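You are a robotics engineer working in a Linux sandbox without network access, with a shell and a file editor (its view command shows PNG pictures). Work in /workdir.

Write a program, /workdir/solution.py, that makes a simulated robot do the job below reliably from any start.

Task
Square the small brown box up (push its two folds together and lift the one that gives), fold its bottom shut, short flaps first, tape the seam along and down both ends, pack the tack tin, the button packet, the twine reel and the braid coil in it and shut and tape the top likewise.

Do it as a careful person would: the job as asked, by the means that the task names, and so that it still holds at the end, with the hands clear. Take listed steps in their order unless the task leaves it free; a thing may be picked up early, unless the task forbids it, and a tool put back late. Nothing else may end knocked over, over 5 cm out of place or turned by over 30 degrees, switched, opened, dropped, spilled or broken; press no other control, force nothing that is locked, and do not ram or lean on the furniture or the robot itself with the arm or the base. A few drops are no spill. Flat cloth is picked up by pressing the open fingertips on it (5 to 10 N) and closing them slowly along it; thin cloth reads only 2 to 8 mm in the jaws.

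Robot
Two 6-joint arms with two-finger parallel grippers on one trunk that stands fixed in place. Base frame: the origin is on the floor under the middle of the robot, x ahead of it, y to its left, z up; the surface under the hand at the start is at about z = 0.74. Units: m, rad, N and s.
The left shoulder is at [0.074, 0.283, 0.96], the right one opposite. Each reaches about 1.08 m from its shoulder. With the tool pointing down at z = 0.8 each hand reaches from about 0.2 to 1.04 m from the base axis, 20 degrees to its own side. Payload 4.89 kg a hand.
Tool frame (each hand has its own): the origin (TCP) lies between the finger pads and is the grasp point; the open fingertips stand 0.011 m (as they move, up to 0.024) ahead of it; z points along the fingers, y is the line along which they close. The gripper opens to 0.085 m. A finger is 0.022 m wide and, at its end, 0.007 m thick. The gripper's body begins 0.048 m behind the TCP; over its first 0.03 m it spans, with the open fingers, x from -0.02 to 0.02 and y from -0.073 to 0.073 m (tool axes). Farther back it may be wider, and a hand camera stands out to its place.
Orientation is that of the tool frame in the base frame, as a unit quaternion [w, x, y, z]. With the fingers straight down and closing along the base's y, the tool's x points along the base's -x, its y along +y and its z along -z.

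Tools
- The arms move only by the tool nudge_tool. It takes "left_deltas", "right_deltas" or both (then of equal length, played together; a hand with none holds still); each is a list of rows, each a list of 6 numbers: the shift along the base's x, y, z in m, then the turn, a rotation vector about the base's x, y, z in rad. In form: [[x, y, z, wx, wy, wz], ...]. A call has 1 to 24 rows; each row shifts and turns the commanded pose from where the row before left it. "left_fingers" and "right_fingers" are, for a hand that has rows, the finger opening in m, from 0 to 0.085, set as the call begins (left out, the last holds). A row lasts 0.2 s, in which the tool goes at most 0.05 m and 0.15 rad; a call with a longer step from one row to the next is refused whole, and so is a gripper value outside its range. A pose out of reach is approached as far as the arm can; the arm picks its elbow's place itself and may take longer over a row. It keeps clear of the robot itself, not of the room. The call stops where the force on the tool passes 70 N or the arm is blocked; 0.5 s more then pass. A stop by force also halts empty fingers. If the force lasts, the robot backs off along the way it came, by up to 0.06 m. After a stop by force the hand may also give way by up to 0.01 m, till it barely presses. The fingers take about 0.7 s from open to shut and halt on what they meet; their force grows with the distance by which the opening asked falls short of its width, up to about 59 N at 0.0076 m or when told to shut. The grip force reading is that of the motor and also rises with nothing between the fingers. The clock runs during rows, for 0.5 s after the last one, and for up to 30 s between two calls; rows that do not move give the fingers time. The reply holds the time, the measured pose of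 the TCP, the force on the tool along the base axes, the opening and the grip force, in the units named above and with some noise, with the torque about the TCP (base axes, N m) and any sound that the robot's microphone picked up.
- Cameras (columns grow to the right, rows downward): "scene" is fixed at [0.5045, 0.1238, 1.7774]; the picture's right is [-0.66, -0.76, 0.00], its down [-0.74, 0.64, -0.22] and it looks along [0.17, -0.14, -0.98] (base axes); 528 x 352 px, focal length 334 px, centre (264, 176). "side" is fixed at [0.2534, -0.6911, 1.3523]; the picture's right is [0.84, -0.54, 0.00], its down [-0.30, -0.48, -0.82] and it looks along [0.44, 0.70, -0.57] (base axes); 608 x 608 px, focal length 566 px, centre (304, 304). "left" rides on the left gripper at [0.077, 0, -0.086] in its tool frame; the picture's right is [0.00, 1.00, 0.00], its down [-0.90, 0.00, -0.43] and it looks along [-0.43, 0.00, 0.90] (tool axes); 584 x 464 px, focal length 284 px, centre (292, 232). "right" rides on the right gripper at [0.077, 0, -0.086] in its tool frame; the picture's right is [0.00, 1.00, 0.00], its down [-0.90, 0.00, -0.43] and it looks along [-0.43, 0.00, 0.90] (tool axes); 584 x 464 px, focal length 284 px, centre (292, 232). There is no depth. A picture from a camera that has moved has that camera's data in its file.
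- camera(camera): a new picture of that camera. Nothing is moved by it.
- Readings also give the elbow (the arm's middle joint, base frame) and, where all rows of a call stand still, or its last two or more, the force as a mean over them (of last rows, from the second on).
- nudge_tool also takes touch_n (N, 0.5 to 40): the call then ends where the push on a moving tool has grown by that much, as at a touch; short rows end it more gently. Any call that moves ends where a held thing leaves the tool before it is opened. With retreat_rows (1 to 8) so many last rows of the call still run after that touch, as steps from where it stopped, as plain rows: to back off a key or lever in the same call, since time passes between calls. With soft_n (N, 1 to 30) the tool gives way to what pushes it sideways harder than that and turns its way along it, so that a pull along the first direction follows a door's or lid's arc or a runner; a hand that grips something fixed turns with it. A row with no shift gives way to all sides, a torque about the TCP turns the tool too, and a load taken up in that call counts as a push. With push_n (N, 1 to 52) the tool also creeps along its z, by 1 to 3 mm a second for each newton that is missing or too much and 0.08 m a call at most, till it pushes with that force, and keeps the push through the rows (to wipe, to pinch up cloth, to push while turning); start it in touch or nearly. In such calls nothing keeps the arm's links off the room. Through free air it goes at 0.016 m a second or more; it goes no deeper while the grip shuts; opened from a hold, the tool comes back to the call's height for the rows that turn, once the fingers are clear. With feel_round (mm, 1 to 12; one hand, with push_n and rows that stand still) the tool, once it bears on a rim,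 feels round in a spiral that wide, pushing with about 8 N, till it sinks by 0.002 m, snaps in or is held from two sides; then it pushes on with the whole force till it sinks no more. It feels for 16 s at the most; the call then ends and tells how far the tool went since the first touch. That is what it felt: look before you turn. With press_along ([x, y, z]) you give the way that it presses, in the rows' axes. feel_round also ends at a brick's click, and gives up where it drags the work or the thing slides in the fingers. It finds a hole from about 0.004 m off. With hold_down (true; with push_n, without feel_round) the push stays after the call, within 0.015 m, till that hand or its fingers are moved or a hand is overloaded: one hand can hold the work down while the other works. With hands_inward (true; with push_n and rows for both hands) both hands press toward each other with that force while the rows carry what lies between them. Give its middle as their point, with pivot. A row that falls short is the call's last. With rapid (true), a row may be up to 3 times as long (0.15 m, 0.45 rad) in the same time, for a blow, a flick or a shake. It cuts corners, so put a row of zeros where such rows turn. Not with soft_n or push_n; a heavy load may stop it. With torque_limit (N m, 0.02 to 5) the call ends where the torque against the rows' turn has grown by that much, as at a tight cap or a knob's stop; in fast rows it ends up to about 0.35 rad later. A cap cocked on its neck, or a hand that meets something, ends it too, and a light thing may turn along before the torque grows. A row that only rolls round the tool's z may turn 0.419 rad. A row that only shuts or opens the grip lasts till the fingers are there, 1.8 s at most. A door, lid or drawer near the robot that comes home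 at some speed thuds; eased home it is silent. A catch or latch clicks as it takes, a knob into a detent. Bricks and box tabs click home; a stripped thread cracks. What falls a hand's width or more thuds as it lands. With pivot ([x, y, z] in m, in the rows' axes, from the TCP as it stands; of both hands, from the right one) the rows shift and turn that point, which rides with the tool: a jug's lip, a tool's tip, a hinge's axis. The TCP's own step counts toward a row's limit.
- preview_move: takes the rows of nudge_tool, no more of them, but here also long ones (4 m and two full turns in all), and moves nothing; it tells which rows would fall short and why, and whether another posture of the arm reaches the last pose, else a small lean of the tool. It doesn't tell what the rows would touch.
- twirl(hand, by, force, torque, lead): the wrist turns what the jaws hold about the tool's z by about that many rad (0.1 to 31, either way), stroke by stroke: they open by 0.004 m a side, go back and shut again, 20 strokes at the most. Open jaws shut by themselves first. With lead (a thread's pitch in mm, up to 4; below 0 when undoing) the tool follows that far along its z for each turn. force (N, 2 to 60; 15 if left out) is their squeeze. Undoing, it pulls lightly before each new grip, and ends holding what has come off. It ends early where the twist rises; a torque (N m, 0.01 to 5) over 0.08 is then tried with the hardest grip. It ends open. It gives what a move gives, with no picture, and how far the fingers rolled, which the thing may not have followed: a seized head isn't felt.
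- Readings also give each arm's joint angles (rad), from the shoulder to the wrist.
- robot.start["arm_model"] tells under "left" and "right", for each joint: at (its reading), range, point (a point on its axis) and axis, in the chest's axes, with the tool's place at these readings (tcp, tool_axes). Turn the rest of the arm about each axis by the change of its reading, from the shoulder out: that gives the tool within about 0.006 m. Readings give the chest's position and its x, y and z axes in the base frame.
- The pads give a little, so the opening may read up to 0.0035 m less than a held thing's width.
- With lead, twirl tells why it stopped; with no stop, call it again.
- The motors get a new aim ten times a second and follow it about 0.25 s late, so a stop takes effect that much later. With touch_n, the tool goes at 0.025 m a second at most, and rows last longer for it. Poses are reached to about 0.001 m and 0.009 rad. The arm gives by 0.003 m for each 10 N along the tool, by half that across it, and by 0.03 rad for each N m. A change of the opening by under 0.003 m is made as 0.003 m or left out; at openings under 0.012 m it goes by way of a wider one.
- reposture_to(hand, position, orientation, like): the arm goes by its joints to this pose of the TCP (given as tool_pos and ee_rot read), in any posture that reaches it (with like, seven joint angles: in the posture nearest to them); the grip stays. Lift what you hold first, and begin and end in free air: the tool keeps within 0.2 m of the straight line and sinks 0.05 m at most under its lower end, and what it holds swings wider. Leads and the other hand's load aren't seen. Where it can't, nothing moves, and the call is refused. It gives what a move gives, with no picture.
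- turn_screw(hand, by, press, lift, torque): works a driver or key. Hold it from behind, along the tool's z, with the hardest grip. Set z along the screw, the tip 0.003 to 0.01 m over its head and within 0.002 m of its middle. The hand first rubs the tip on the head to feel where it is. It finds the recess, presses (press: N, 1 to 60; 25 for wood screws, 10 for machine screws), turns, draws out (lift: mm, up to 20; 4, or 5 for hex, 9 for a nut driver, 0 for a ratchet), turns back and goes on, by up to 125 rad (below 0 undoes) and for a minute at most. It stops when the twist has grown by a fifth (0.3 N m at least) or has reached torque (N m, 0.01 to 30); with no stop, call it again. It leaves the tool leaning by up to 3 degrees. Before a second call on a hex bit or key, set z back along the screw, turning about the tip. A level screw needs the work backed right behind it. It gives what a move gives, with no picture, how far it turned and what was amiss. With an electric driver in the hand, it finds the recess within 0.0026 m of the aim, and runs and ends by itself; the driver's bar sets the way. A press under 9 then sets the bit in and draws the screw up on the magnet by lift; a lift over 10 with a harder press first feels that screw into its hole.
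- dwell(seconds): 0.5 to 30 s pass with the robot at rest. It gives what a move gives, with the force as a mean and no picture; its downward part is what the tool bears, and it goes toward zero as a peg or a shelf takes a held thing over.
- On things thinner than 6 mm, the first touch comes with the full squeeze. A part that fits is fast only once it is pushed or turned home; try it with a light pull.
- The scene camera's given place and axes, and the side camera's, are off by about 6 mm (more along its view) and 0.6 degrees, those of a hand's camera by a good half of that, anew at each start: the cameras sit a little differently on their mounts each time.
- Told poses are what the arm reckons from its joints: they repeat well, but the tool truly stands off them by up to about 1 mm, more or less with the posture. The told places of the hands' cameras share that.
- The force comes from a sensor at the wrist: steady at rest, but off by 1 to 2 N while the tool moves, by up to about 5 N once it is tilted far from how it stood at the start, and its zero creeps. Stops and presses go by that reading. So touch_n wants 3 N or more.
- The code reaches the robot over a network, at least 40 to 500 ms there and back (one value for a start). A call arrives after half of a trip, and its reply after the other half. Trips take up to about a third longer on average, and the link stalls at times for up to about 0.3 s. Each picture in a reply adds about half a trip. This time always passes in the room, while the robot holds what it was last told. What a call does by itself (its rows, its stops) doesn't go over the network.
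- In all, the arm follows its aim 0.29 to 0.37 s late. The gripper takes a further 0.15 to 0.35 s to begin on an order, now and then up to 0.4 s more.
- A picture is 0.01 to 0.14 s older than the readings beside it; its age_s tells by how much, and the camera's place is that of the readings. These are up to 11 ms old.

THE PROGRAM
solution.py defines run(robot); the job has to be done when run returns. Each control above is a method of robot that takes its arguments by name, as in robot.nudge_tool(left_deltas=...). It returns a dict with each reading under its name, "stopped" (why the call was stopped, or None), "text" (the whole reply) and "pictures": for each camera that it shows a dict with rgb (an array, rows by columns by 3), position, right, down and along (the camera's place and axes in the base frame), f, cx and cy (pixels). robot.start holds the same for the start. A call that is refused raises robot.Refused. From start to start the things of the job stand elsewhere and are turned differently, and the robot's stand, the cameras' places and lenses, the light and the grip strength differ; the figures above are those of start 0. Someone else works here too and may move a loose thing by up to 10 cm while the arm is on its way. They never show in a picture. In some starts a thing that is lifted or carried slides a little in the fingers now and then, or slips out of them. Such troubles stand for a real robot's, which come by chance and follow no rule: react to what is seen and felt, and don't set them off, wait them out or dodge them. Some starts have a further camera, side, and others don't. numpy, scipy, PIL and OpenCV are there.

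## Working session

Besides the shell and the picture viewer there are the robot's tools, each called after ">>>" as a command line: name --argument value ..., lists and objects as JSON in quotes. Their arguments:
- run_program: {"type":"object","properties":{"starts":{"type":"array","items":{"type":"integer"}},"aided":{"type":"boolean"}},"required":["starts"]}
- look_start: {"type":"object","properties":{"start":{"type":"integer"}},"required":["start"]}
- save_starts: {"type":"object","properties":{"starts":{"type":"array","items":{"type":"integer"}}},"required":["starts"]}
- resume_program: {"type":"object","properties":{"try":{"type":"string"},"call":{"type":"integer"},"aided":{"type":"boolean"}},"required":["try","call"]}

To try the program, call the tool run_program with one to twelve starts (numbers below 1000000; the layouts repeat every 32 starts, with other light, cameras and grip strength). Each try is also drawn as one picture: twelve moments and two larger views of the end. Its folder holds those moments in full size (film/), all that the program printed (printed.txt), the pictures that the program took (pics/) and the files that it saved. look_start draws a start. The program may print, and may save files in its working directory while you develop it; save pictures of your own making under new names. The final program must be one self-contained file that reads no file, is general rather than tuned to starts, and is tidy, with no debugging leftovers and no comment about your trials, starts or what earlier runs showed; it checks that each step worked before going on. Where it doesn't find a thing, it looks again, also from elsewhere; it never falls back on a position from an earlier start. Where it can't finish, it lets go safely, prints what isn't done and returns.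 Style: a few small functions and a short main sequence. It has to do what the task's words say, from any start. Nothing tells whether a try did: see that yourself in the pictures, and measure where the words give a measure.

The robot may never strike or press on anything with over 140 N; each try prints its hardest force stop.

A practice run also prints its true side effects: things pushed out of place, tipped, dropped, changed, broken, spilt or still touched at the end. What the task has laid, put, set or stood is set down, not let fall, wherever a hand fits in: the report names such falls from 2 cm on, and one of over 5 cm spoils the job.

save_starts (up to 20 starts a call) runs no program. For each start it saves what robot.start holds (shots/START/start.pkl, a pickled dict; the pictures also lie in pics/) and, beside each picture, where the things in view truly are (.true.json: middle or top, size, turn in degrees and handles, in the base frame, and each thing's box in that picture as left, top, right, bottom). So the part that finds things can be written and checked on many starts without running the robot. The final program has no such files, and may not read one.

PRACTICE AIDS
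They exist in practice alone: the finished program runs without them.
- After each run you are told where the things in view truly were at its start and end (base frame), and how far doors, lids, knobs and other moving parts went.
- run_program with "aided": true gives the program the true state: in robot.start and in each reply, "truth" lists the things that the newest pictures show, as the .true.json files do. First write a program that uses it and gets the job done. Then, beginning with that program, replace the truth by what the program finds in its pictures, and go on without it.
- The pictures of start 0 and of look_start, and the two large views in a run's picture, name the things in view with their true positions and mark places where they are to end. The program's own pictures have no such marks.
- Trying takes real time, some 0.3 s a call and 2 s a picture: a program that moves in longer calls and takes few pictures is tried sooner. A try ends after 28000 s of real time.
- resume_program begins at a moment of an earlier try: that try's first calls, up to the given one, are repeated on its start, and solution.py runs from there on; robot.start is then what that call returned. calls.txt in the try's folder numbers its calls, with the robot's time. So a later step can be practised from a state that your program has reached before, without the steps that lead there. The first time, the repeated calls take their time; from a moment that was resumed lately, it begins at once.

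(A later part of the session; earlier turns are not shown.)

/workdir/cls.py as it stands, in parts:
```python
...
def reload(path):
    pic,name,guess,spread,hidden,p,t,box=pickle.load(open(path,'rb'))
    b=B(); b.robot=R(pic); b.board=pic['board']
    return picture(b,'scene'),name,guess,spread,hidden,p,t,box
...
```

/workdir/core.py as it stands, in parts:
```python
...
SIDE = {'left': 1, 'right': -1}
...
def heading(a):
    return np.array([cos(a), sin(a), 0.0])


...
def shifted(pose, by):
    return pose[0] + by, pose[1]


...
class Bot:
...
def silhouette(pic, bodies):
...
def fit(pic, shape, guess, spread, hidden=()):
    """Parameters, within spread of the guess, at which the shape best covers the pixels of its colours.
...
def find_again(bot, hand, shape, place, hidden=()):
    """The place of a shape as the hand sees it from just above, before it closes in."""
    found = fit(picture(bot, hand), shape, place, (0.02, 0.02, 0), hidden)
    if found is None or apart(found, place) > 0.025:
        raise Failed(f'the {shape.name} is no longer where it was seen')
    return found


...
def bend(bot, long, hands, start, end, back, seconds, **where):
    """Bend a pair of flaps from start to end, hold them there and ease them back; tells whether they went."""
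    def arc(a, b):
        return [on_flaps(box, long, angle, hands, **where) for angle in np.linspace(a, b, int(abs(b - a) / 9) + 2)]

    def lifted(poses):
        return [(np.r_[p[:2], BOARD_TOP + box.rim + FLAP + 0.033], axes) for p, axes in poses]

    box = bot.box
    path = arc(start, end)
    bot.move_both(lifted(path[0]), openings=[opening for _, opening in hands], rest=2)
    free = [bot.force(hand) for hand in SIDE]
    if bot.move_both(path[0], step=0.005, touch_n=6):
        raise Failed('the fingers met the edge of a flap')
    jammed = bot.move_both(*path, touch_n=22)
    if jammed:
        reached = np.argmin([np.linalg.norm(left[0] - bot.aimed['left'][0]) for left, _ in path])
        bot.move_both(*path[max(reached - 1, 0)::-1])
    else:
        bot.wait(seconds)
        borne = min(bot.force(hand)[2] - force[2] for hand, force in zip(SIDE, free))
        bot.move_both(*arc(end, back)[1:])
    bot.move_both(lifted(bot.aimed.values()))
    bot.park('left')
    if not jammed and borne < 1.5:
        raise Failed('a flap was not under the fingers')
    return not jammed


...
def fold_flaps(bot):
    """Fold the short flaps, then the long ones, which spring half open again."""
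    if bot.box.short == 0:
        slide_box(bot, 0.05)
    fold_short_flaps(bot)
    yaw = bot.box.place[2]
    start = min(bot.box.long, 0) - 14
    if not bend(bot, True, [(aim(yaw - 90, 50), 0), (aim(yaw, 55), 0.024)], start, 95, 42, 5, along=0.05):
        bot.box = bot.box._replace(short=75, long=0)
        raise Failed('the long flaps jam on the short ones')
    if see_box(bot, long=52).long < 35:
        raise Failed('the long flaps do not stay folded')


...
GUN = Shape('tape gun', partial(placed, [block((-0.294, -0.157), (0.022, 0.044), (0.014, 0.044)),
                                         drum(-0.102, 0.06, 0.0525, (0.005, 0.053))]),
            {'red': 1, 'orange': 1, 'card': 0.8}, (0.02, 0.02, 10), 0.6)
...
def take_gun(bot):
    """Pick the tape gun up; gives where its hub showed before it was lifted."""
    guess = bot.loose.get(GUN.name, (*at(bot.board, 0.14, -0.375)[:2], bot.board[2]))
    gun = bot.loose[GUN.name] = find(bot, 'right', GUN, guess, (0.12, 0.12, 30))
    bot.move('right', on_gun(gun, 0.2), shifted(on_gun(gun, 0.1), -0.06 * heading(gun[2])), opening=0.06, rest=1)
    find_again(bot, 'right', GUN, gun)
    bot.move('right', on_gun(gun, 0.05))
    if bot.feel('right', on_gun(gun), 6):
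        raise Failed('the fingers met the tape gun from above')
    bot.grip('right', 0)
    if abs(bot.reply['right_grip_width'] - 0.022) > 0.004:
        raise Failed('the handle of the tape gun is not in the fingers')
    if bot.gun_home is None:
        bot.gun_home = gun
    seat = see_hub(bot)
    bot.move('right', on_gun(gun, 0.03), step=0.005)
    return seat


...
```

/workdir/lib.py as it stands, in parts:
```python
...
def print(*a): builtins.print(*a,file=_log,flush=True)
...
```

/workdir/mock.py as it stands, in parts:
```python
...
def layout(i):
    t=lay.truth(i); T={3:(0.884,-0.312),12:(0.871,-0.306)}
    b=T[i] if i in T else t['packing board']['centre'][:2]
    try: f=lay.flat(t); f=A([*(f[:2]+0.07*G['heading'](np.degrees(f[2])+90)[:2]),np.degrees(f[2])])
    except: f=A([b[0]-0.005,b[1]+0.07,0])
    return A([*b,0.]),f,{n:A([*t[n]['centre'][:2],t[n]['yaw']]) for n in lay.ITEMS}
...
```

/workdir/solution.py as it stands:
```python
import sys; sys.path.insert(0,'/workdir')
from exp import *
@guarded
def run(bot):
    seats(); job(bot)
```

```bash
cd /workdir; cat parts/5_pack.py parts/6_main.py; cat build.sh dev.py exp.py ev.py L.sh
```

```text
# ---------------------------------------------------------------- packing

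# A thing to pack: its shape, the width that the fingers take, its height, the half of the box
# that it goes into and the height of what it stands on there.  The two stacks stand side by side
# in the middle of the box, where the folding flaps pass clear of them.
Thing = namedtuple('Thing', 'shape width height half floor')


def round_thing(name, colours, width, height, half, floor):
    model = partial(placed, [drum(0, 0, width / 2, (0, height))])
    return Thing(Shape(name, model, colours, (0.02, 0.02, 0), 0.55), width, height, half, floor)


PACKET = Shape('button packet', partial(placed, [block((-0.0375, 0.0375), (-0.024, 0.024), (0, 0.03))]),
               {'blue': 1, 'white': 0.8}, (0.02, 0.02, 45), 0.55)
THINGS = (round_thing('tack tin', {'black': 1, 'white': 0.9}, 0.055, 0.03, -1, CARD),
          Thing(PACKET, 0.075, 0.03, 1, 2 * CARD),
          round_thing('twine reel', {'card': 1}, 0.054, 0.038, -1, CARD + 0.03),
          round_thing('braid coil', {'red': 1}, 0.056, 0.025, 1, 2 * CARD + 0.03))
SURROUNDINGS = [block((0.205, 0.35), (-0.35, 0.32), (0, 0.3)), block((-0.35, -0.22), (0, 0.75), (0,))]


def in_the_way(bot, thing):
    """What is not to be taken for this thing: the box, the leaflet, the floor and the other things."""
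    others = [t.shape for t in THINGS if t is not thing and t.shape.name in bot.loose]
    return standing_bodies(bot.box) + placed(SURROUNDINGS, *bot.board) + [shape.model(*bot.loose[shape.name])[0] for shape in others]


def see_thing(bot, hand, thing):
    """Look for a thing round its last place or, failing that, all over the board's left half."""
    shape, turned = thing.shape, 2 * thing.shape.step[2]
    known = bot.loose.pop(shape.name, None)
    guess, spread = (bot.board + (0, 0.3, 0), 0.26) if known is None else (known, 0.14)
    bot.loose[shape.name] = find(bot, hand, shape, guess, (spread, spread, turned), in_the_way(bot, thing))


def make_room(bot):
    """Bend the long flaps outward, so that the hand gets into the box, and find the things to pack."""
    if bot.box.long > -35:
        slide_box(bot, -0.03)
        yaw = bot.box.place[2]
        bend(bot, True, [(aim(yaw - 90, 55), 0), (aim(yaw, 72), 0)], 14, -95, -40, 5, side=-1, radius=0.052, along=0.04)
        if see_box(bot, long=-54).long > -35:
            raise Failed('the long flaps do not stay open')
    for thing in sorted(THINGS, key=lambda t: t.shape is not PACKET):
        see_thing(bot, 'right', thing)


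def choose_grasp(bot, thing):
    """The hand and pose for a thing: upright with the right hand if it reaches, and clear of the others."""
    def room(pose):
        parts = [pose[0] + 0.05 * side * pose[1][:, 1] for side in (-1, 1)] + [pose[0] - 0.12 * pose[1][:, 2]]
        return min([0.08] + [apart(part, other) for part in parts for other in others])

    place = bot.loose[thing.shape.name]
    others = [other for other in bot.loose.values() if other is not place]
    azimuths = place[2] + np.array([90, 270]) if thing.shape is PACKET else np.arange(0, 360, 10)
    tip = at(place, z=max(thing.height - 0.017, 0.009))
    ways = [(90, 0), (75, 0.003), (60, 0.005), (50, 0.007), (42, 0.008), (35, 0.008), (35, 0), (35, -0.006)]
    for hand, (pitch, beyond) in [('right', ways[0]), *itertools.product(SIDE, ways)]:
        poses = [fingertips(tip + beyond * heading(a), aim(a, pitch, 180), thing.width, Z) for a in azimuths]
        poses = [pose for pose in poses if reaches(hand, pose) and reaches(hand, over(pose, 0.1))]
        if poses:
            return hand, max(poses, key=lambda pose: room(pose) + 0.005 * pose[1][1, 0])
    raise Failed(f'the {thing.shape.name} is out of reach')


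def over(pose, rise):
    """The pose, lifted, and drawn back as it rises if the hand leans or goes high."""
    back = 0.6 * pose[1][:, 2] * (1, 1, 0) + 0.4 * max(0, 1 - 0.1 / rise) * heading(bearing(pose[0]))
    return shifted(pose, rise * (Z - back))


def take(bot, thing):
    """Pick a thing up; gives the hand and the pose in which it closed on it."""
    name = thing.shape.name
    hand, pose = choose_grasp(bot, thing)
    if hand == 'left':
        bot.park('right')
    bot.move(hand, over(pose, 0.22), over(pose, 0.1), opening=min(thing.width + 0.022, 0.085), rest=1)
    last, bot.loose[name] = bot.loose[name], find_again(bot, hand, thing.shape, bot.loose[name], in_the_way(bot, thing))
    pose = shifted(pose, at(bot.loose[name]) - at(last))
    pose = pose[0], turn(Z, bot.loose[name][2] - last[2]) @ pose[1]
    bot.move(hand, over(pose, 0.04))
    if bot.feel(hand, pose):
        raise Failed(f'the fingers met the {name} from above')
    bot.grip(hand, thing.width - 0.005)
    if bot.reply[hand + '_grip_force'] < 6:
        raise Failed(f'the {name} is not in the fingers')
    bot.move(hand, over(pose, 0.06), step=0.015)
    return hand, pose


def set_down(bot, hand, thing, pose):
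    bot.move(hand, shifted(pose, 0.025 * Z), step=0.012)
    if not bot.feel(hand, shifted(pose, -0.045 * Z)):
        raise Failed(f'the {thing.shape.name} found nothing to stand on')
    bot.release(hand, min(thing.width + 0.012, 0.085))


def bring_near(bot, hand, thing, pose):
    """Put a far thing where the right hand can take it from above."""
    place = bot.loose.pop(thing.shape.name)
    spots = [work_place(bot, -0.03)[:2] + (x, y) for x in (-0.06, 0) for y in (0.28, 0.34)]
    spot = max(spots, key=lambda s: min([0.12] + [apart(s, other) for other in bot.loose.values()]))
    swing = turn(Z, bearing(spot - shoulder(hand)[:2]) - bearing(at(place) - shoulder(hand)))
    goal = at((*spot, 0)) + swing @ (pose[0] - at(place)), swing @ pose[1]
    bot.move(hand, shifted(goal, 0.06 * Z), step=0.025, spin=5)
    set_down(bot, hand, thing, goal)
    bot.loose[thing.shape.name] = np.r_[spot, place[2] + bearing(swing[:, 0])]
    bot.move(hand, over(goal, 0.06), over(goal, 0.22))
    bot.park(hand)


def put_in(bot, thing, pose):
    """Lower a thing into its half of the box, the hand's camera over the other half."""
    box = bot.box
    del bot.loose[thing.shape.name]
    goal = (at(box.place, 0.033 * thing.half, 0, thing.floor + pose[0][2] - BOARD_TOP),
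            aim(box.place[2] + 90 - 90 * thing.half, 90))
    above = shifted(goal, Z * (box.rim + FLAP + 0.025 - thing.floor))
    bot.move('right', over(pose, above[0][2] - pose[0][2]), above, step=0.025, spin=6)
    set_down(bot, 'right', thing, goal)
    bot.move('right', above, step=0.025)


def pack(bot, thing):
    see_thing(bot, 'right', thing)
    hand, pose = take(bot, thing)
    if hand == 'left' or pose[1][2, 2] > -0.99:
        bring_near(bot, hand, thing, pose)
        return pack(bot, thing)
    put_in(bot, thing, pose)
    see_box(bot)


# ---------------------------------------------------------------- the job

def back_off(bot):
    """Set down what is held, and take both hands up and out of the way."""
    for hand in ('right', 'left'):
        position, axes = bot.aimed[hand] = bot.pose(hand)
        if hand in bot.holding and bot.gun_home is None:
            bot.feel(hand, (np.r_[position[:2], BOARD_TOP + 0.02], axes))
            bot.release(hand, min(bot.reply[hand + '_grip_width'] + 0.025, 0.085))
        if axes[2, 2] > -0.5 and hand not in bot.holding:
            bot.move(hand, shifted(bot.aimed[hand], -0.07 * axes[:, 2]), opening=0.045, step=0.01)
        bot.leave(hand, Z * (0.1 if hand in bot.holding else 0.03))
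    for hand in SIDE:
        if hand in bot.holding:
            lay_gun(bot)
        bot.move(hand, over(bot.aimed[hand], max(0.01, BOARD_TOP + 0.29 - bot.aimed[hand][0][2])), step=0.015)
        bot.park(hand)


def persist(bot, step):
    """Do a step; where it fails, back off, look at the box anew and try again.  Tells whether it got done."""
    for attempt in range(8):
        try:
            if attempt:
                back_off(bot)
            if attempt and bot.box:
                see_box(bot, unsure=True)
            step(bot)
            return True
        except (Failed, bot.robot.Refused) as why:
            print('Trouble:', why)
    return False


STEPS = [('find the box', survey),
         ('square the box up', square_up),
         ('stand it bottom up', partial(stand_up, left_of_middle=0.05)),
         ('fold the bottom shut', fold_flaps),
         ('tape the bottom', tape_seam),
         ('lay the box on its end', lay_on_end),
         ('stand it on its bottom', partial(stand_up, left_of_middle=-0.03)),
         ('open the top', make_room),
         *[(f'pack the {thing.shape.name}', partial(pack, thing=thing)) for thing in THINGS],
         ('fold the top shut', fold_flaps),
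         ('tape the top', tape_seam)]


def run(robot):
    bot = Bot(robot)
    for done, (_, step) in enumerate(STEPS):
        if not persist(bot, step):
            print('Not done:', '; '.join(name for name, _ in STEPS[done:]))
            break
    try:
        back_off(bot)
    except (Failed, robot.Refused) as why:
        print('The hands are not clear:', why)
#!/bin/bash
cat /workdir/parts/*.py > /workdir/core.py
"""development wrapper: logs every call with the truth, saves overlays of fits and checkpoints"""
import sys,os,pickle,traceback,numpy as np,cv2
import core; from core import *
np.set_printoptions(precision=3,suppress=True,linewidth=250)
LOG=open('log.txt','w')
def log(*a): print(*a,file=LOG,flush=True)
SKIP={'g','go','call','follow','move','move_both','feel','press','grip','release','roll','stick','leave','find','picture','see_box','see_thing','find_again','swing','tip','<listcomp>','<lambda>','wait','dfit','dfind','look','park'}
def where():
    f=sys._getframe(1)
    while f.f_code.co_name in SKIP: f=f.f_back
    return '%s:%d'%(f.f_code.co_name,f.f_lineno)
class Spy:
    def __init__(s,robot): s.r=robot; s.start=robot.start; s.Refused=robot.Refused; s.n=0; s.truth={}; s.said={}; s.all=[]; s.quiet=False
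    def __getattr__(s,name):
        def call(**a):
            r=getattr(s.r,name)(**a); s.n+=1; t='%d t%.0f %s'%(s.n,r.get('time_s',0),where())
            if name=='camera': t='%d cam'%s.n
            for h in('left','right'):
                if h+'_deltas' in a:
                    t+=' |%s %s F%s'%(h[0],np.round(r[h+'_tool_pos'],3),np.round(r[h+'_contact_force']).astype(int))
                    if h+'_fingers' in a: t+=' w%.1f g%.0f'%(r[h+'_grip_width']*1000,r[h+'_grip_force'])
            if r.get('heard'): t+=' HEARD '+r['heard']
            if r.get('stopped'): t+=' TOUCH' if 'force on the tool changed' in r['stopped'] else ' STOP '+r['stopped'][:110]
            t+=''.join(' SHORT '+k+str(v)[:90] for k,v in r.items() if 'reach' in k)
            s.all.append(r.get('truth',[]))
            for x in r.get('truth',[]):
                n=x['name'].replace('small brown box','B'); s.truth[n]=x
                if n=='B inside': x=dict(centre=x['top'],yaw=x['yaw']+90,tilt=0); n='in'
                if n not in('in','tack tin','button packet','twine reel','braid coil','red tape gun') and not n.startswith('B '): continue
                if 'now' in x:
                    if 'wall' in n and 'left' not in n: continue
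                    k=''.join({'bottom':'b','back':'k'}.get(w,w[0]) for w in n.split()[1:3]); v=np.array([x['now']]); txt='%s=%.0f'%(k,x['now']); tol=2.5
                else:
                    k=n.split()[-1]; v=np.r_[np.array(x['centre'])*1000,x['yaw']*1.5,x['tilt']*1.5]; txt='%s%s/%.0f/%.0f'%(k,np.array(x['centre']),x['yaw'],x['tilt']); tol=3.5
                if k not in s.said or np.abs(v-s.said[k]).max()>tol:
                    if k in s.said or (k=='in'): t+=' '+txt
                    s.said[k]=v
            if not s.quiet: log(' '.join(t.split()).replace('[ ','[').replace(' ]',']').replace(' 0.',' .').replace('[0.','[.').replace('-0.','-.'))
            return r
        return call
_fit=core.fit; N=[0]
def dfit(pic,shape,guess,spread,hidden=()):
    p=_fit(pic,shape._replace(least=-1),guess,spread,hidden); N[0]+=1
    like=cv2.morphologyEx(sum(pic['shares'][c]*k for c,k in shape.colours.items()),cv2.MORPH_CLOSE,np.ones((5,5)))*(1-core.silhouette(pic,hidden))
    m=core.silhouette(pic,shape.model(*p)); r=_fit(pic,shape,p,np.zeros(len(p)),hidden); r=r if r is None else p
    ar=cv2.dilate(m,np.ones((13,13)))-m; q=like[m>0].mean()-like[ar>0].mean() if m.sum()>0 and ar.sum()>0 else 0
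    im=np.ascontiguousarray(pic['rgb'][:,:,::-1])
    cv2.drawContours(im,cv2.findContours(m.astype(np.uint8),cv2.RETR_LIST,cv2.CHAIN_APPROX_NONE)[0],-1,(255,0,255),1)
    cv2.imwrite('fit%02d.jpg'%N[0],im); T=SPY[0].truth; e=''
    t=T.get({'box':'B inside','tape gun':'red tape gun'}.get(shape.name,shape.name))
    if t and shape.name!='tape gun' and (shape.name!='box' or t['top'][2]<0.76 or t['top'][2]>0.9): e=' err%s'%np.round(1000*(p[:2]-np.array(t.get('centre',t.get('top')))[:2])).astype(int)
    log('   FIT%d %s %s q=%.2f%s%s'%(N[0],shape.name,np.round(p,3).tolist(),q,e,' NONE' if r is None else ''))
    pickle.dump((dict(pic,shares=None),shape.name,guess,spread,hidden,p,t,BOT[0].box),open('fit%02d.pkl'%N[0],'wb')); return r
core.fit=dfit; SPY=[]; BOT=[]
core.print=lambda *a:(log('!!',*a),print(*a))
KEEP=('board','mount','holding','box','loose','gun_home')
def save(bot,name):
    pickle.dump(({k:getattr(bot,k) for k in KEEP},bot.robot.n),open('ck_%s.pkl'%name,'wb'))
def load(bot,path):
    v,bot.robot.n=pickle.load(open(path,'rb')); bot.__dict__.update(v)
def guarded(f):
    def run(robot):
        spy=Spy(robot); SPY.append(spy); BOT.append(Bot(spy))
        try: f(BOT[0])
        except Failed as e: log('EXC',repr(e)); print('EXC',repr(e))
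        except Exception as e: log('EXC',traceback.format_exc()[-700:]); print('EXC',repr(e))
        pickle.dump(spy.all,open('truths.pkl','wb'))
    return run
def job(bot,first=0,last=99):
    for i,(name,step) in list(enumerate(STEPS))[first:last]:
        save(bot,i); log('== step',i,name,'from call',bot.robot.n)
        if not persist(bot,step): core.print('Not done:',name); back_off(bot); raise Failed('job')
    back_off(bot)
from dev import *
def tools(bot):
    box=bot.box; along, top, end = heading(box.place[2] + 90), box.rim + CARD / 2, LENGTH / 2 + CARD + ROLLER
    def roller(y, z, lean):
        nose, blade = -cos(lean) * Z - sin(lean) * along, sin(lean) * Z - cos(lean) * along
        return holding_gun(at(box.place, 0, y, z), np.column_stack([nose, blade, np.cross(nose, blade)]))
    def now(tag=''):
        position, axes = bot.pose('right'); G=axes @ GUN_GRASP[1].T
        p=turn(Z, -box.place[2]) @ (position - G @ GUN_GRASP[0] - at(box.place)); F=bot.force('right')
        T=bot.robot.truth; g=T.get('red tape gun'); b=T.get('B inside'); e=''
        if g: e=' inhand%s'%np.round(1000*(G.T@(np.array(g['centre'])-position)-(0.0445,0.017,-0.003)),0)
        log(bot.robot.n,tag,'y%.1f z%.1f lean%.1f Ft%.1f Fz%.1f'%(1000*p[1],1000*(p[2]-top),np.degrees(np.arctan2(-G[:,0]@along,-G[2,0])),F@along,F[2]),bot.sounds,e,b and (b['top'][:2],b['yaw'])); bot.sounds=''; return p[1:]
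    return along,top,end,roller,now
def trace(bot):
    f=bot.follow
    def g(paths,*a,**k):
        r=f(paths,*a,**k)
        if 'right' in paths and sys._getframe(2).f_code.co_name in('go','roll','leave','feel') and bot.gun_home is not None: h=bot.sounds; bot.sounds=''; tools(bot)[4]('      '+str(np.round(k.get('press_along',0),1))); bot.sounds=h
        return r
    bot.follow=g
def ends(bot,tag=''):
    bot.park('left'); pic=look(bot,'right',at(bot.box.place,0,-.1,bot.box.rim-.03),55,40,0.3); cv2.imwrite('end0%s.png'%tag,pic['rgb'][::-1,::-1,::-1]); bot.park('right')
    pic=look(bot,'left',at(bot.box.place,0,.1,bot.box.rim-.03),-10,40,0.3); cv2.imwrite('end1%s.png'%tag,pic['rgb'][::-1,::-1,::-1]); bot.park('left')
def seats():
    f=core.see_hub
    def g(bot):
        m=f(bot); h=bot.sounds; tools(bot)[4]('SEAT %s'%m); bot.sounds=h; return m
    core.see_hub=g
"""compact verdict for runs: python3 ev.py 048"""
import sys,glob,pickle,re,numpy as np
for d in sorted(glob.glob('/workdir/runs/%s*'%sys.argv[1])):
    try: T=pickle.load(open(d+'/truths.pkl','rb'))
    except Exception as e: print(d,e); continue
    first,last={}, {}
    for t in T:
        for x in t: n=x['name'].replace('small brown box','B'); first.setdefault(n,x); last[n]=x
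    L=open(d+'/log.txt').read().split('\n'); step=0; call=0; tr=[]
    for i,l in enumerate(L):
        if l.startswith('== step'): step=l.split()[2]
        if l.startswith('!!') or l.startswith('EXC'): tr.append('[s%s L%d]%s'%(step,i+1,l.replace('!! Trouble:','')[:60]))
    g0,g1=first.get('red tape gun'),last.get('red tape gun'); b=last['B inside']; s=''
    a=np.radians(b['yaw']); R=np.array([[np.cos(a),np.sin(a)],[-np.sin(a),np.cos(a)]])
    for n in('tack tin','button packet','twine reel','braid coil'):
        x=last.get(n)
        if x: s+=' %s%s/%d'%(n.split()[1],np.r_[R@(np.array(x['centre'][:2])-b['top'][:2]),x['centre'][2]-.746].__mul__(1000).round().astype(int),x['tilt'])
    q=[float(m) for l in L for m in re.findall(r' q=([\d.]+)',l) if 'NONE' not in l]
    print(d.split('/')[-1],'calls',len(T),'last step',step,s,'gun',g0 and np.round(1000*(np.array(g1['centre'])-g0['centre'])).astype(int),g0 and round(g1['yaw']-g0['yaw']),'box',b['top'][:2],b['yaw'])
    for t in tr: print('    ',t)
#!/bin/bash
# L.sh [from-line] [to-line] [run]: log of the last run
d=$(ls -d /workdir/runs/${3:-}* | tail -1); sed -n "${1:-1},${2:-999}p" $d/log.txt | cut -c1-${W:-210}
```

```bash
cd /workdir; cat mock.py; cat bench2.py; ls runs | tail -12
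```

```text
"""offline run of core.py on ideal things: reach, joint limits, clearances per step"""
import sys,re,numpy as np,kin,lay
from scipy.spatial.transform import Rotation as Rot
src=open('/workdir/core.py').read()
src=re.sub(r"raise Failed\((?!f'the \{thing.shape.name\} is out|stop)",'str(',src)
G={}; exec(compile(src,'core','exec'),G); A=np.array
SKIP={'nudge_tool','go','follow','move','move_both','feel','press','grip','release','roll','<listcomp>','<lambda>','find','stick','leave','swing','tip','persist','look','<dictcomp>','attempt','retry','again'}
class Robot:
    def __init__(s):
        s.P={'left':(A([0.65,0.35,1.0]),G['DOWN']),'right':(A([0.65,-0.25,1.0]),G['DOWN'])}; s.w={'left':.085,'right':.085}; s.start=s.rep(); s.W={}; s.pts=None; s.n=0; s.t=0
    def rep(s):
        r={'stopped':None,'heard':'rip snap','pictures':{k:dict(rgb=np.zeros((9,9,3)),position=np.zeros(3)) for k in('left','right','scene')},'time_s':0}
        for h,(p,R) in s.P.items():
            q=Rot.from_matrix(R).as_quat(); r[h+'_tool_pos']=p; r[h+'_ee_rot']=[q[3],*q[:3]]; r[h+'_contact_force']=[0,0,0]; r[h+'_grip_width']=s.w[h]; r[h+'_grip_force']=20
        return r
    def camera(s,camera): s.t+=2; return s.rep()
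    def dwell(s,seconds): s.t+=seconds; return s.rep()
    def nudge_tool(s,**a):
        f=sys._getframe(1); names=[]
        while f and f.f_code.co_name!='run':
            if f.f_code.co_name not in SKIP: names.append(f.f_code.co_name+(':%d'%f.f_lineno if not names else ''))
            f=f.f_back
        tag='<'.join(names[:2]); s.n+=1
        n=len(next(v for k,v in a.items() if 'deltas' in k)); assert n<=24; s.t+=0.2*n+0.8
        for i in range(n):
            for h in s.P:
                if h+'_deltas' in a:
                    d=A(a[h+'_deltas'][i]); assert np.linalg.norm(d[:3])<=0.05 and np.linalg.norm(d[3:])<=0.15,(tag,d)
                    s.P[h]=(s.P[h][0]+d[:3],Rot.from_rotvec(d[3:]).as_matrix()@s.P[h][1])
            if i%2 and i<n-1: continue
            K={h:kin.ik(h,*s.P[h]) for h in s.P}
            def note(k,v,x=''):
                if v>s.W.get((tag,k),(-9,))[0]: s.W[(tag,k)]=(v,x)
            for h,k in K.items():
                if h+'_deltas' not in a: continue
                q=k['q']; h=h[0]
                note(h+'L',k['L']-0.809); note(h+'j4',q[2]-2.8); note(h+'j5',max(q[3]-4.72,-1.1-q[3])); note(h+'j7',abs(q[5])-3.0); note(h+'j6',abs(q[4]-1.571)-1.25)
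                v,x=kin.low(k,s.edge); note(h+'low',0.02-v,x)
                if s.pts is not None and not any(w in tag for w in('stand_up','lay_on_end','slide_box')):
                    for nm,(p,e,r) in kin.caps(k).items():
                        X=p+(e-p)*np.linspace(0,1,6)[:,None]; note(h+'box',0.0-(np.linalg.norm(X[:,None]-s.pts,axis=2).min()-r),nm)
            g=kin.gap(K['left'],K['right']); note('gap',0.02-g[0],g[1]+'/'+g[2])
        return s.rep()
def layout(i):
    t=lay.truth(i); T={3:(0.884,-0.312),12:(0.871,-0.306)}
    b=T[i] if i in T else t['packing board']['centre'][:2]
    try: f=lay.flat(t); f=A([*(f[:2]+0.07*G['heading'](np.degrees(f[2])+90)[:2]),np.degrees(f[2])])
    except: f=A([b[0]-0.005,b[1]+0.07,0])
    return A([*b,0.]),f,{n:A([*t[n]['centre'][:2],t[n]['yaw']]) for n in lay.ITEMS}
def run(i):
    board,flat,items=layout(i); r=Robot(); r.edge=board[0]-0.2; first=[1]
    def mfit(pic,shape,guess,spread,hidden=()):
        g=A(guess,float)
        if shape.name=='board': return board
        if shape.name=='flat box' and first: first.pop(); g[:3]=flat; r.flat=flat
        if shape.name=='flat box': g[:3]=flat
        if shape.name in items: g=items.pop(shape.name)
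        B=shape.model(*g)
        if shape.name=='box':
            r.pts=None
            if len(B)>1:
                bx=r.bot.box; P=[G['at'](bx.place,x,y,z) for x in np.linspace(-.074,.074,7) for y in np.linspace(-.104,.104,9) for z in np.linspace(0,bx.rim,9) if abs(x)>.07 or abs(y)>.1]
                for b in B[1:]:
                    e=sorted([b[1]-b[0],b[2]-b[0],b[4]-b[0]],key=np.linalg.norm); P+=[b[0]+e[0]/2+e[1]*u+e[2]*v for u in np.linspace(0,1,6) for v in np.linspace(0,1,14)]
                r.pts=A(P)
        return g
    def mpic(bot,camera): r.bot=bot; r.t+=2
    G['see_hub']=lambda bot:np.zeros(3); G['fit']=mfit; G['picture']=mpic; r.Refused=KeyError
    try: G['run'](r)
    except G['Failed'] as e: print(i,'FAILED',e)
    return r
if __name__=='__main__':
    L=[int(a) for a in sys.argv[1:]] or range(32); W={}
    for i in L:
        r=run(i)
        for k,(v,x) in r.W.items():
            if v>0: W.setdefault(k,[]).append((round(v,3),i,x))
    print('calls',r.n,'time',r.t)
    for k,v in W.items(): print('%-38s %-6s n=%d'%(k[0],k[1],len(v)),' '.join('%.3f@%d%s'%(a,b,c and ':'+c) for a,b,c in sorted(v)[::-1][:3]))
import sys,cls,core,numpy as np
from core import *
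np.set_printoptions(precision=3,suppress=True,linewidth=200)
SH={s.name:s for s in [GUN,FLAT,BOARD]+[t.shape for t in THINGS]}
for f in sys.argv[1:]:
    pic,name,guess,spread,hidden,p,t,box=cls.reload(f)
    if name not in SH: continue
    a=fit(pic,SH[name],guess,spread,hidden)
    print(f[5:],name,p,a,t and t.get('centre'))
046_start6
047_start6
048_start0
048_start21
048_start3
048_start8
049_start1
049_start11
049_start12
049_start15
049_start32
049_start53
```

```bash
cd /workdir; cat > /tmp/l.py <<'E'
import sys; sys.path.insert(0,'/workdir')
import mock,numpy as np
np.set_printoptions(precision=3,suppress=True,linewidth=200)
for i in range(32):
    board,flat,items=mock.layout(i)
    goal=np.array([np.clip(0.77,board[0]-0.05,board[0]+0.04),board[1]-0.035])
    fold=goal+(0,0.07+0.1)
    print(i,board[:2],' '.join('%s%s'%(n.split()[1][0],np.round(1000*(v[:2]-fold)).astype(int)) for n,v in items.items()))
E
python3 /tmp/l.py; grep -n "tape gun" runs/049_start15/log.txt | grep FIT | head -20; cat cls.py
```

```text
0 [ 0.73 -0.18] t[-18 316] p[-144  230] r[ 97 168] c[ 20 225]
1 [ 0.78 -0.33] t[ 50 184] p[-102  291] r[151 142] c[ 74 320]
2 [ 0.78 -0.23] t[22 93] p[-32 204] r[138  84] c[153 222]
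3 [ 0.884 -0.312] t[ 10 239] p[-116  239] r[190 119] c[163 221]
4 [ 0.88 -0.28] t[-88  95] p[ -6 201] r[179 120] c[209 237]
5 [ 0.73 -0.28] t[-153  213] p[-50 255] r[ 75 166] c[ 97 252]
6 [ 0.833 -0.282] t[ 20 105] p[ 48 216] r[174  76] c[183 241]
7 [ 0.88 -0.23] t[-71 110] p[-56 253] r[202 198] c[124 314]
8 [ 0.78 -0.28] t[-156  196] p[-18 321] r[148 164] c[ 78 246]
9 [ 0.878 -0.302] t[  6 122] p[-83 244] r[124 146] c[147 286]
10 [ 0.83 -0.18] t[ 40 122] p[-76  84] r[188  79] c[109 282]
11 [ 0.78 -0.13] t[-135   99] p[-89 282] r[ 94 157] c[129 244]
12 [ 0.871 -0.306] t[-84  44] p[-37 298] r[155  87] c[138 282]
13 [ 0.73 -0.28] t[-20 128] p[-111  112] r[ 84 109] c[ 15 263]
14 [ 0.875 -0.292] t[-49  86] p[-20 263] r[210 159] c[108 276]
15 [ 0.876 -0.239] t[ 26 309] p[-27 176] r[140  89] c[113 251]
16 [ 0.88 -0.33] t[-20 252] p[-103  176] r[187 166] c[112 311]
17 [ 0.83 -0.18] t[-56 119] p[ 25 140] r[156 129] c[110 225]
18 [ 0.778 -0.289] t[-102   84] p[-118  235] r[107 117] c[116 292]
19 [ 0.725 -0.185] t[-175  176] p[-74 191] r[47 94] c[ 43 233]
20 [ 0.83 -0.23] t[-80 302] p[-108  131] r[173 134] c[155 231]
21 [ 0.724 -0.236] t[-15 319] p[-140  137] r[107 147] c[ 17 225]
22 [ 0.775 -0.236] t[ 38 194] p[-156  154] r[141  90] c[104 277]
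23 [ 0.782 -0.186] t[-122   97] p[-58 274] r[89 95] c[ 75 294]
24 [ 0.83 -0.18] t[-119  109] p[ 51 119] r[178 103] c[177 224]
25 [ 0.824 -0.3  ] t[-81 143] p[ 63 235] r[153 112] c[211 241]
26 [ 0.78 -0.28] t[-22 294] p[-48 187] r[ 82 131] c[147 236]
27 [ 0.772 -0.3  ] t[-15 131] p[  1 280] r[112  71] c[114 243]
28 [ 0.88 -0.28] t[-87  79] p[-23 281] r[204 106] c[199 253]
29 [ 0.78 -0.23] t[-92 131] p[-33 286] r[124 128] c[131 226]
30 [ 0.83 -0.28] t[-110  130] p[-68 285] r[186 156] c[101  89]
31 [ 0.833 -0.161] t[-106  218] p[ 12 236] r[155  62] c[129 265]
103:   FIT13 tape gun [1.024, -0.61, 1.062] q=0.77
107:   FIT14 tape gun [1.019, -0.613, -0.5] q=0.48
144:   FIT16 tape gun [1.032, -0.612, 1.062] q=0.77
148:   FIT17 tape gun [1.026, -0.616, -0.812] q=0.49
202:   FIT19 tape gun [1.033, -0.501, 30.438] q=0.76
205:   FIT20 tape gun [1.034, -0.501, 30.438] q=0.76
208:   FIT21 tape gun [1.028, -0.51, 29.188] q=0.47 NONE
221:   FIT23 tape gun [1.034, -0.501, 30.438] q=0.77
224:   FIT24 tape gun [1.028, -0.511, 28.875] q=0.47 NONE
237:   FIT26 tape gun [1.034, -0.501, 30.438] q=0.77
240:   FIT27 tape gun [1.028, -0.51, 29.031] q=0.48 NONE
253:   FIT29 tape gun [1.033, -0.501, 30.438] q=0.77
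256:   FIT30 tape gun [1.028, -0.51, 29.188] q=0.46 NONE
269:   FIT32 tape gun [1.033, -0.501, 30.281] q=0.77
272:   FIT33 tape gun [1.028, -0.51, 29.031] q=0.48 NONE
285:   FIT35 tape gun [1.033, -0.5, 30.438] q=0.76
288:   FIT36 tape gun [1.028, -0.51, 29.188] q=0.46 NONE
import sys,pickle,numpy as np,cv2
import core
from core import *
COL={'board':(0,160,0),'table':(200,150,150),'floor':(60,60,90),'yellow':(0,255,255),'card':(60,130,200),'red':(0,0,255),'orange':(0,120,255),'blue':(255,0,0),'white':(255,255,255),'black':(0,0,0)}
class R:
    def __init__(s,pic): s.pic=pic
    def camera(s,camera): return {'pictures':{camera:s.pic}}
class B: pass
def reload(path):
    pic,name,guess,spread,hidden,p,t,box=pickle.load(open(path,'rb'))
    b=B(); b.robot=R(pic); b.board=pic['board']
    return picture(b,'scene'),name,guess,spread,hidden,p,t,box
if __name__=='__main__':
    out=[]
    for f in sys.argv[1:]:
        pic=reload(f)[0]
        c=sum(pic['shares'][k][...,None]*np.float32(v) for k,v in COL.items())
        out.append(np.hstack([pic['rgb'][:,:,::-1],c.astype(np.uint8)]))
    cv2.imwrite('v/a.png',np.vstack(out))
```

```bash
cd /workdir; cat > /tmp/g.py <<'E'
import sys,glob,re; sys.path.insert(0,'/workdir')
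import cls,core,numpy as np,cv2
from core import *
np.set_printoptions(precision=3,suppress=True,linewidth=200)
for d in sorted(glob.glob('/workdir/runs/04[789]*')):
    n=0
    for l in open(d+'/log.txt'):
        m=re.search(r'FIT(\d+) tape gun',l)
        if not m: continue
        pic,name,guess,spread,hidden,p,t,box=cls.reload(d+'/fit%02d.pkl'%int(m.group(1)))
        n+=1
        if n>2: break
        s=''
        for w in (0,0.6,0.8):
            sh=GUN._replace(colours=dict(GUN.colours,white=w),least=-1)
            p=fit(pic,sh,guess,spread,hidden)
            like=cv2.morphologyEx(sum(pic['shares'][c]*k for c,k in sh.colours.items()),cv2.MORPH_CLOSE,np.ones((5,5)))
            mk=silhouette(pic,sh.model(*p)); ar=cv2.dilate(mk,np.ones((13,13)))-mk
            s+=' | %s q%.2f'%(p,like[mk>0].mean()-like[ar>0].mean())
        print(d[-11:],m.group(1),s)
E
python3 /tmp/g.py
```

```text
/047_start6 1  | [ 0.98  -0.653  0.469] q0.80 | [ 0.98  -0.653  0.312] q0.78 | [ 0.98  -0.653  0.312] q0.78
/047_start6 2  | [ 0.973 -0.658 -1.094] q0.53 | [ 0.973 -0.657 -0.625] q0.51 | [ 0.973 -0.657 -0.625] q0.49
/048_start0 14  | [ 0.872 -0.556 -0.188] q0.77 | [ 0.872 -0.556 -0.188] q0.76 | [ 0.872 -0.555 -0.188] q0.75
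/048_start0 15  | [ 0.869 -0.559 -0.812] q0.44 | [ 0.869 -0.556 -0.031] q0.41 | [ 0.868 -0.557 -0.344] q0.42
048_start21 13  | [ 0.869 -0.611  0.125] q0.82 | [ 0.869 -0.611  0.125] q0.81 | [ 0.869 -0.611  0.125] q0.81
048_start21 14  | [ 0.863 -0.616 -1.125] q0.64 | [ 0.862 -0.615 -1.125] q0.62 | [ 0.862 -0.615 -0.969] q0.62
/048_start3 13  | [ 1.021 -0.704  0.062] q0.80 | [ 1.021 -0.704  0.062] q0.80 | [ 1.021 -0.704  0.062] q0.80
/048_start3 14  | [ 1.016 -0.709 -1.344] q0.59 | [ 1.015 -0.706 -0.562] q0.56 | [ 1.014 -0.706 -0.562] q0.56
/048_start8 13  | [ 0.921 -0.654  0.   ] q0.80 | [ 0.921 -0.654  0.   ] q0.79 | [ 0.921 -0.654  0.   ] q0.79
/048_start8 14  | [ 0.918 -0.658 -1.094] q0.58 | [ 0.915 -0.657 -1.25 ] q0.54 | [ 0.914 -0.658 -1.406] q0.52
/049_start1 13  | [ 0.918 -0.704  0.   ] q0.81 | [ 0.919 -0.704 -0.156] q0.80 | [ 0.919 -0.705 -0.312] q0.80
/049_start1 14  | [ 0.915 -0.71  -1.562] q0.58 | [ 0.914 -0.71  -1.562] q0.54 | [ 0.913 -0.709 -1.25 ] q0.54
049_start11 13  | [ 0.92  -0.504 -0.062] q0.80 | [ 0.92  -0.504 -0.062] q0.79 | [ 0.92  -0.504 -0.062] q0.78
049_start11 14  | [ 0.915 -0.509 -1.312] q0.63 | [ 0.914 -0.509 -1.312] q0.60 | [ 0.914 -0.508 -1.156] q0.59
049_start12 16  | [ 1.013 -0.67   0.281] q0.81 | [ 1.013 -0.671 -0.031] q0.80 | [ 1.013 -0.672 -0.188] q0.80
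049_start12 17  | [ 1.012 -0.672 -0.031] q0.62 | [ 1.008 -0.676 -1.438] q0.59 | [ 1.008 -0.675 -1.125] q0.59
049_start15 13  | [ 1.024 -0.61   1.062] q0.77 | [ 1.025 -0.611  0.906] q0.75 | [ 1.025 -0.61   1.062] q0.75
049_start15 14  | [ 1.019 -0.613 -0.5  ] q0.48 | [ 1.019 -0.612 -0.188] q0.44 | [ 1.018 -0.612 -0.031] q0.44
049_start32 14  | [ 0.872 -0.555  0.031] q0.77 | [ 0.872 -0.554  0.188] q0.75 | [ 0.872 -0.554  0.188] q0.75
049_start32 15  | [ 0.867 -0.557 -1.219] q0.47 | [ 0.867 -0.557 -1.062] q0.43 | [ 0.867 -0.556 -1.062] q0.40
049_start53 13  | [ 0.87  -0.61   0.625] q0.74 | [ 0.87  -0.609  0.625] q0.73 | [ 0.87  -0.609  0.625] q0.73
049_start53 14  | [ 0.863 -0.613 -1.25 ] q0.45 | [ 0.862 -0.611 -0.625] q0.41 | [ 0.862 -0.611 -0.469] q0.40
```

```bash
cd /workdir; python3 - <<'E'
import cv2,numpy as np
ims=[cv2.imread(f) for f in ['runs/049_start15/fit14.jpg','runs/049_start15/fit13.jpg','runs/049_start53/fit14.jpg','runs/049_start15/fit21.jpg']]
cv2.imwrite('v/a.png',np.vstack([np.hstack(ims[:2]),np.hstack(ims[2:])]))
E
```

```text
(no output)
```

View /workdir/v/a.png

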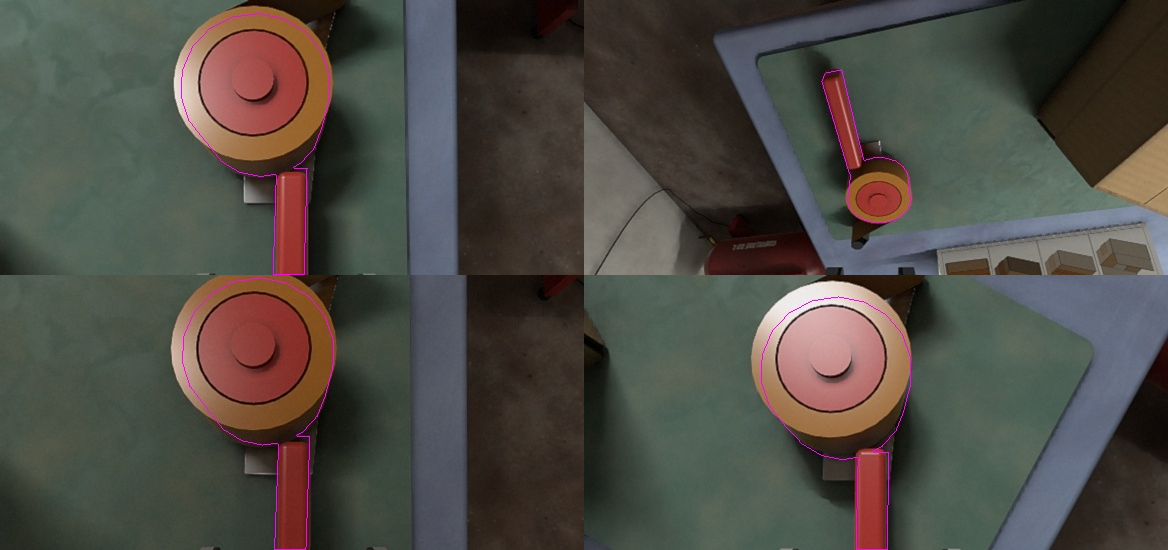

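```bash
cd /workdir; python3 - <<'E'
p='parts/4_shut.py'; s=open(p).read()
s=s.replace("    find_again(bot, 'right', GUN, gun)\n","    find_again(bot, 'right', GUN._replace(least=0.4), gun)\n")
s=s.replace("""    path = arc(start, end)
""","""    path = arc(start, end)
    if start < -30:
        path.insert(0, [shifted(pose, 0.015 * sign * heading(box.place[2])) for pose, sign in zip(path[0], SIDE.values())])
""")
s=s.replace("start = min(bot.box.long, 0) - 14\n","start = min(bot.box.long, -14)\n")
open(p,'w').write(s)
E
./build.sh; python3 mock.py 5 16 21 | grep -v 'box '; cp solution.py dev_solution.py; cp core.py solution.py
```

```text
calls 320 time 1060.6000000000004
lift_fold:479<square_up                llow   n=3 0.006@21:kn 0.006@16:kn 0.006@5:kn
lift_fold:481<square_up                llow   n=3 0.008@21:kn 0.008@16:kn 0.008@5:kn
lift_fold:483<square_up                llow   n=3 0.008@21:kn 0.008@16:kn 0.008@5:kn
lift_fold:485<square_up                llow   n=3 0.008@21:kn 0.008@16:kn 0.008@5:kn
lift_fold:490<square_up                llow   n=3 0.006@21:kn 0.006@16:kn 0.006@5:kn
lift_fold:493<square_up                llow   n=3 0.006@21:kn 0.006@16:kn 0.006@5:kn
bend:666<fold_flaps                    gap    n=3 0.009@21:kn/kn 0.009@16:kn/kn 0.009@5:kn/kn
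bend:673<fold_flaps                    gap    n=3 0.006@21:kn/kn 0.006@16:kn/kn 0.006@5:kn/kn
set_down:962<put_in                    rlow   n=3 0.001@21:kn 0.001@16:kn 0.001@5:kn
set_down:964<put_in                    rlow   n=3 0.001@21:kn 0.001@16:kn 0.001@5:kn
set_down:962<bring_near                llow   n=3 0.016@16:bx 0.008@21:kn 0.008@5:kn
set_down:964<bring_near                llow   n=3 0.016@16:bx 0.008@21:kn 0.008@5:kn
bend:666<fold_short_flaps              gap    n=1 0.009@16:w3/w2
bend:673<fold_short_flaps              gap    n=1 0.009@16:w3/w2
bend:674<fold_short_flaps              gap    n=1 0.002@16:w3/w2
```

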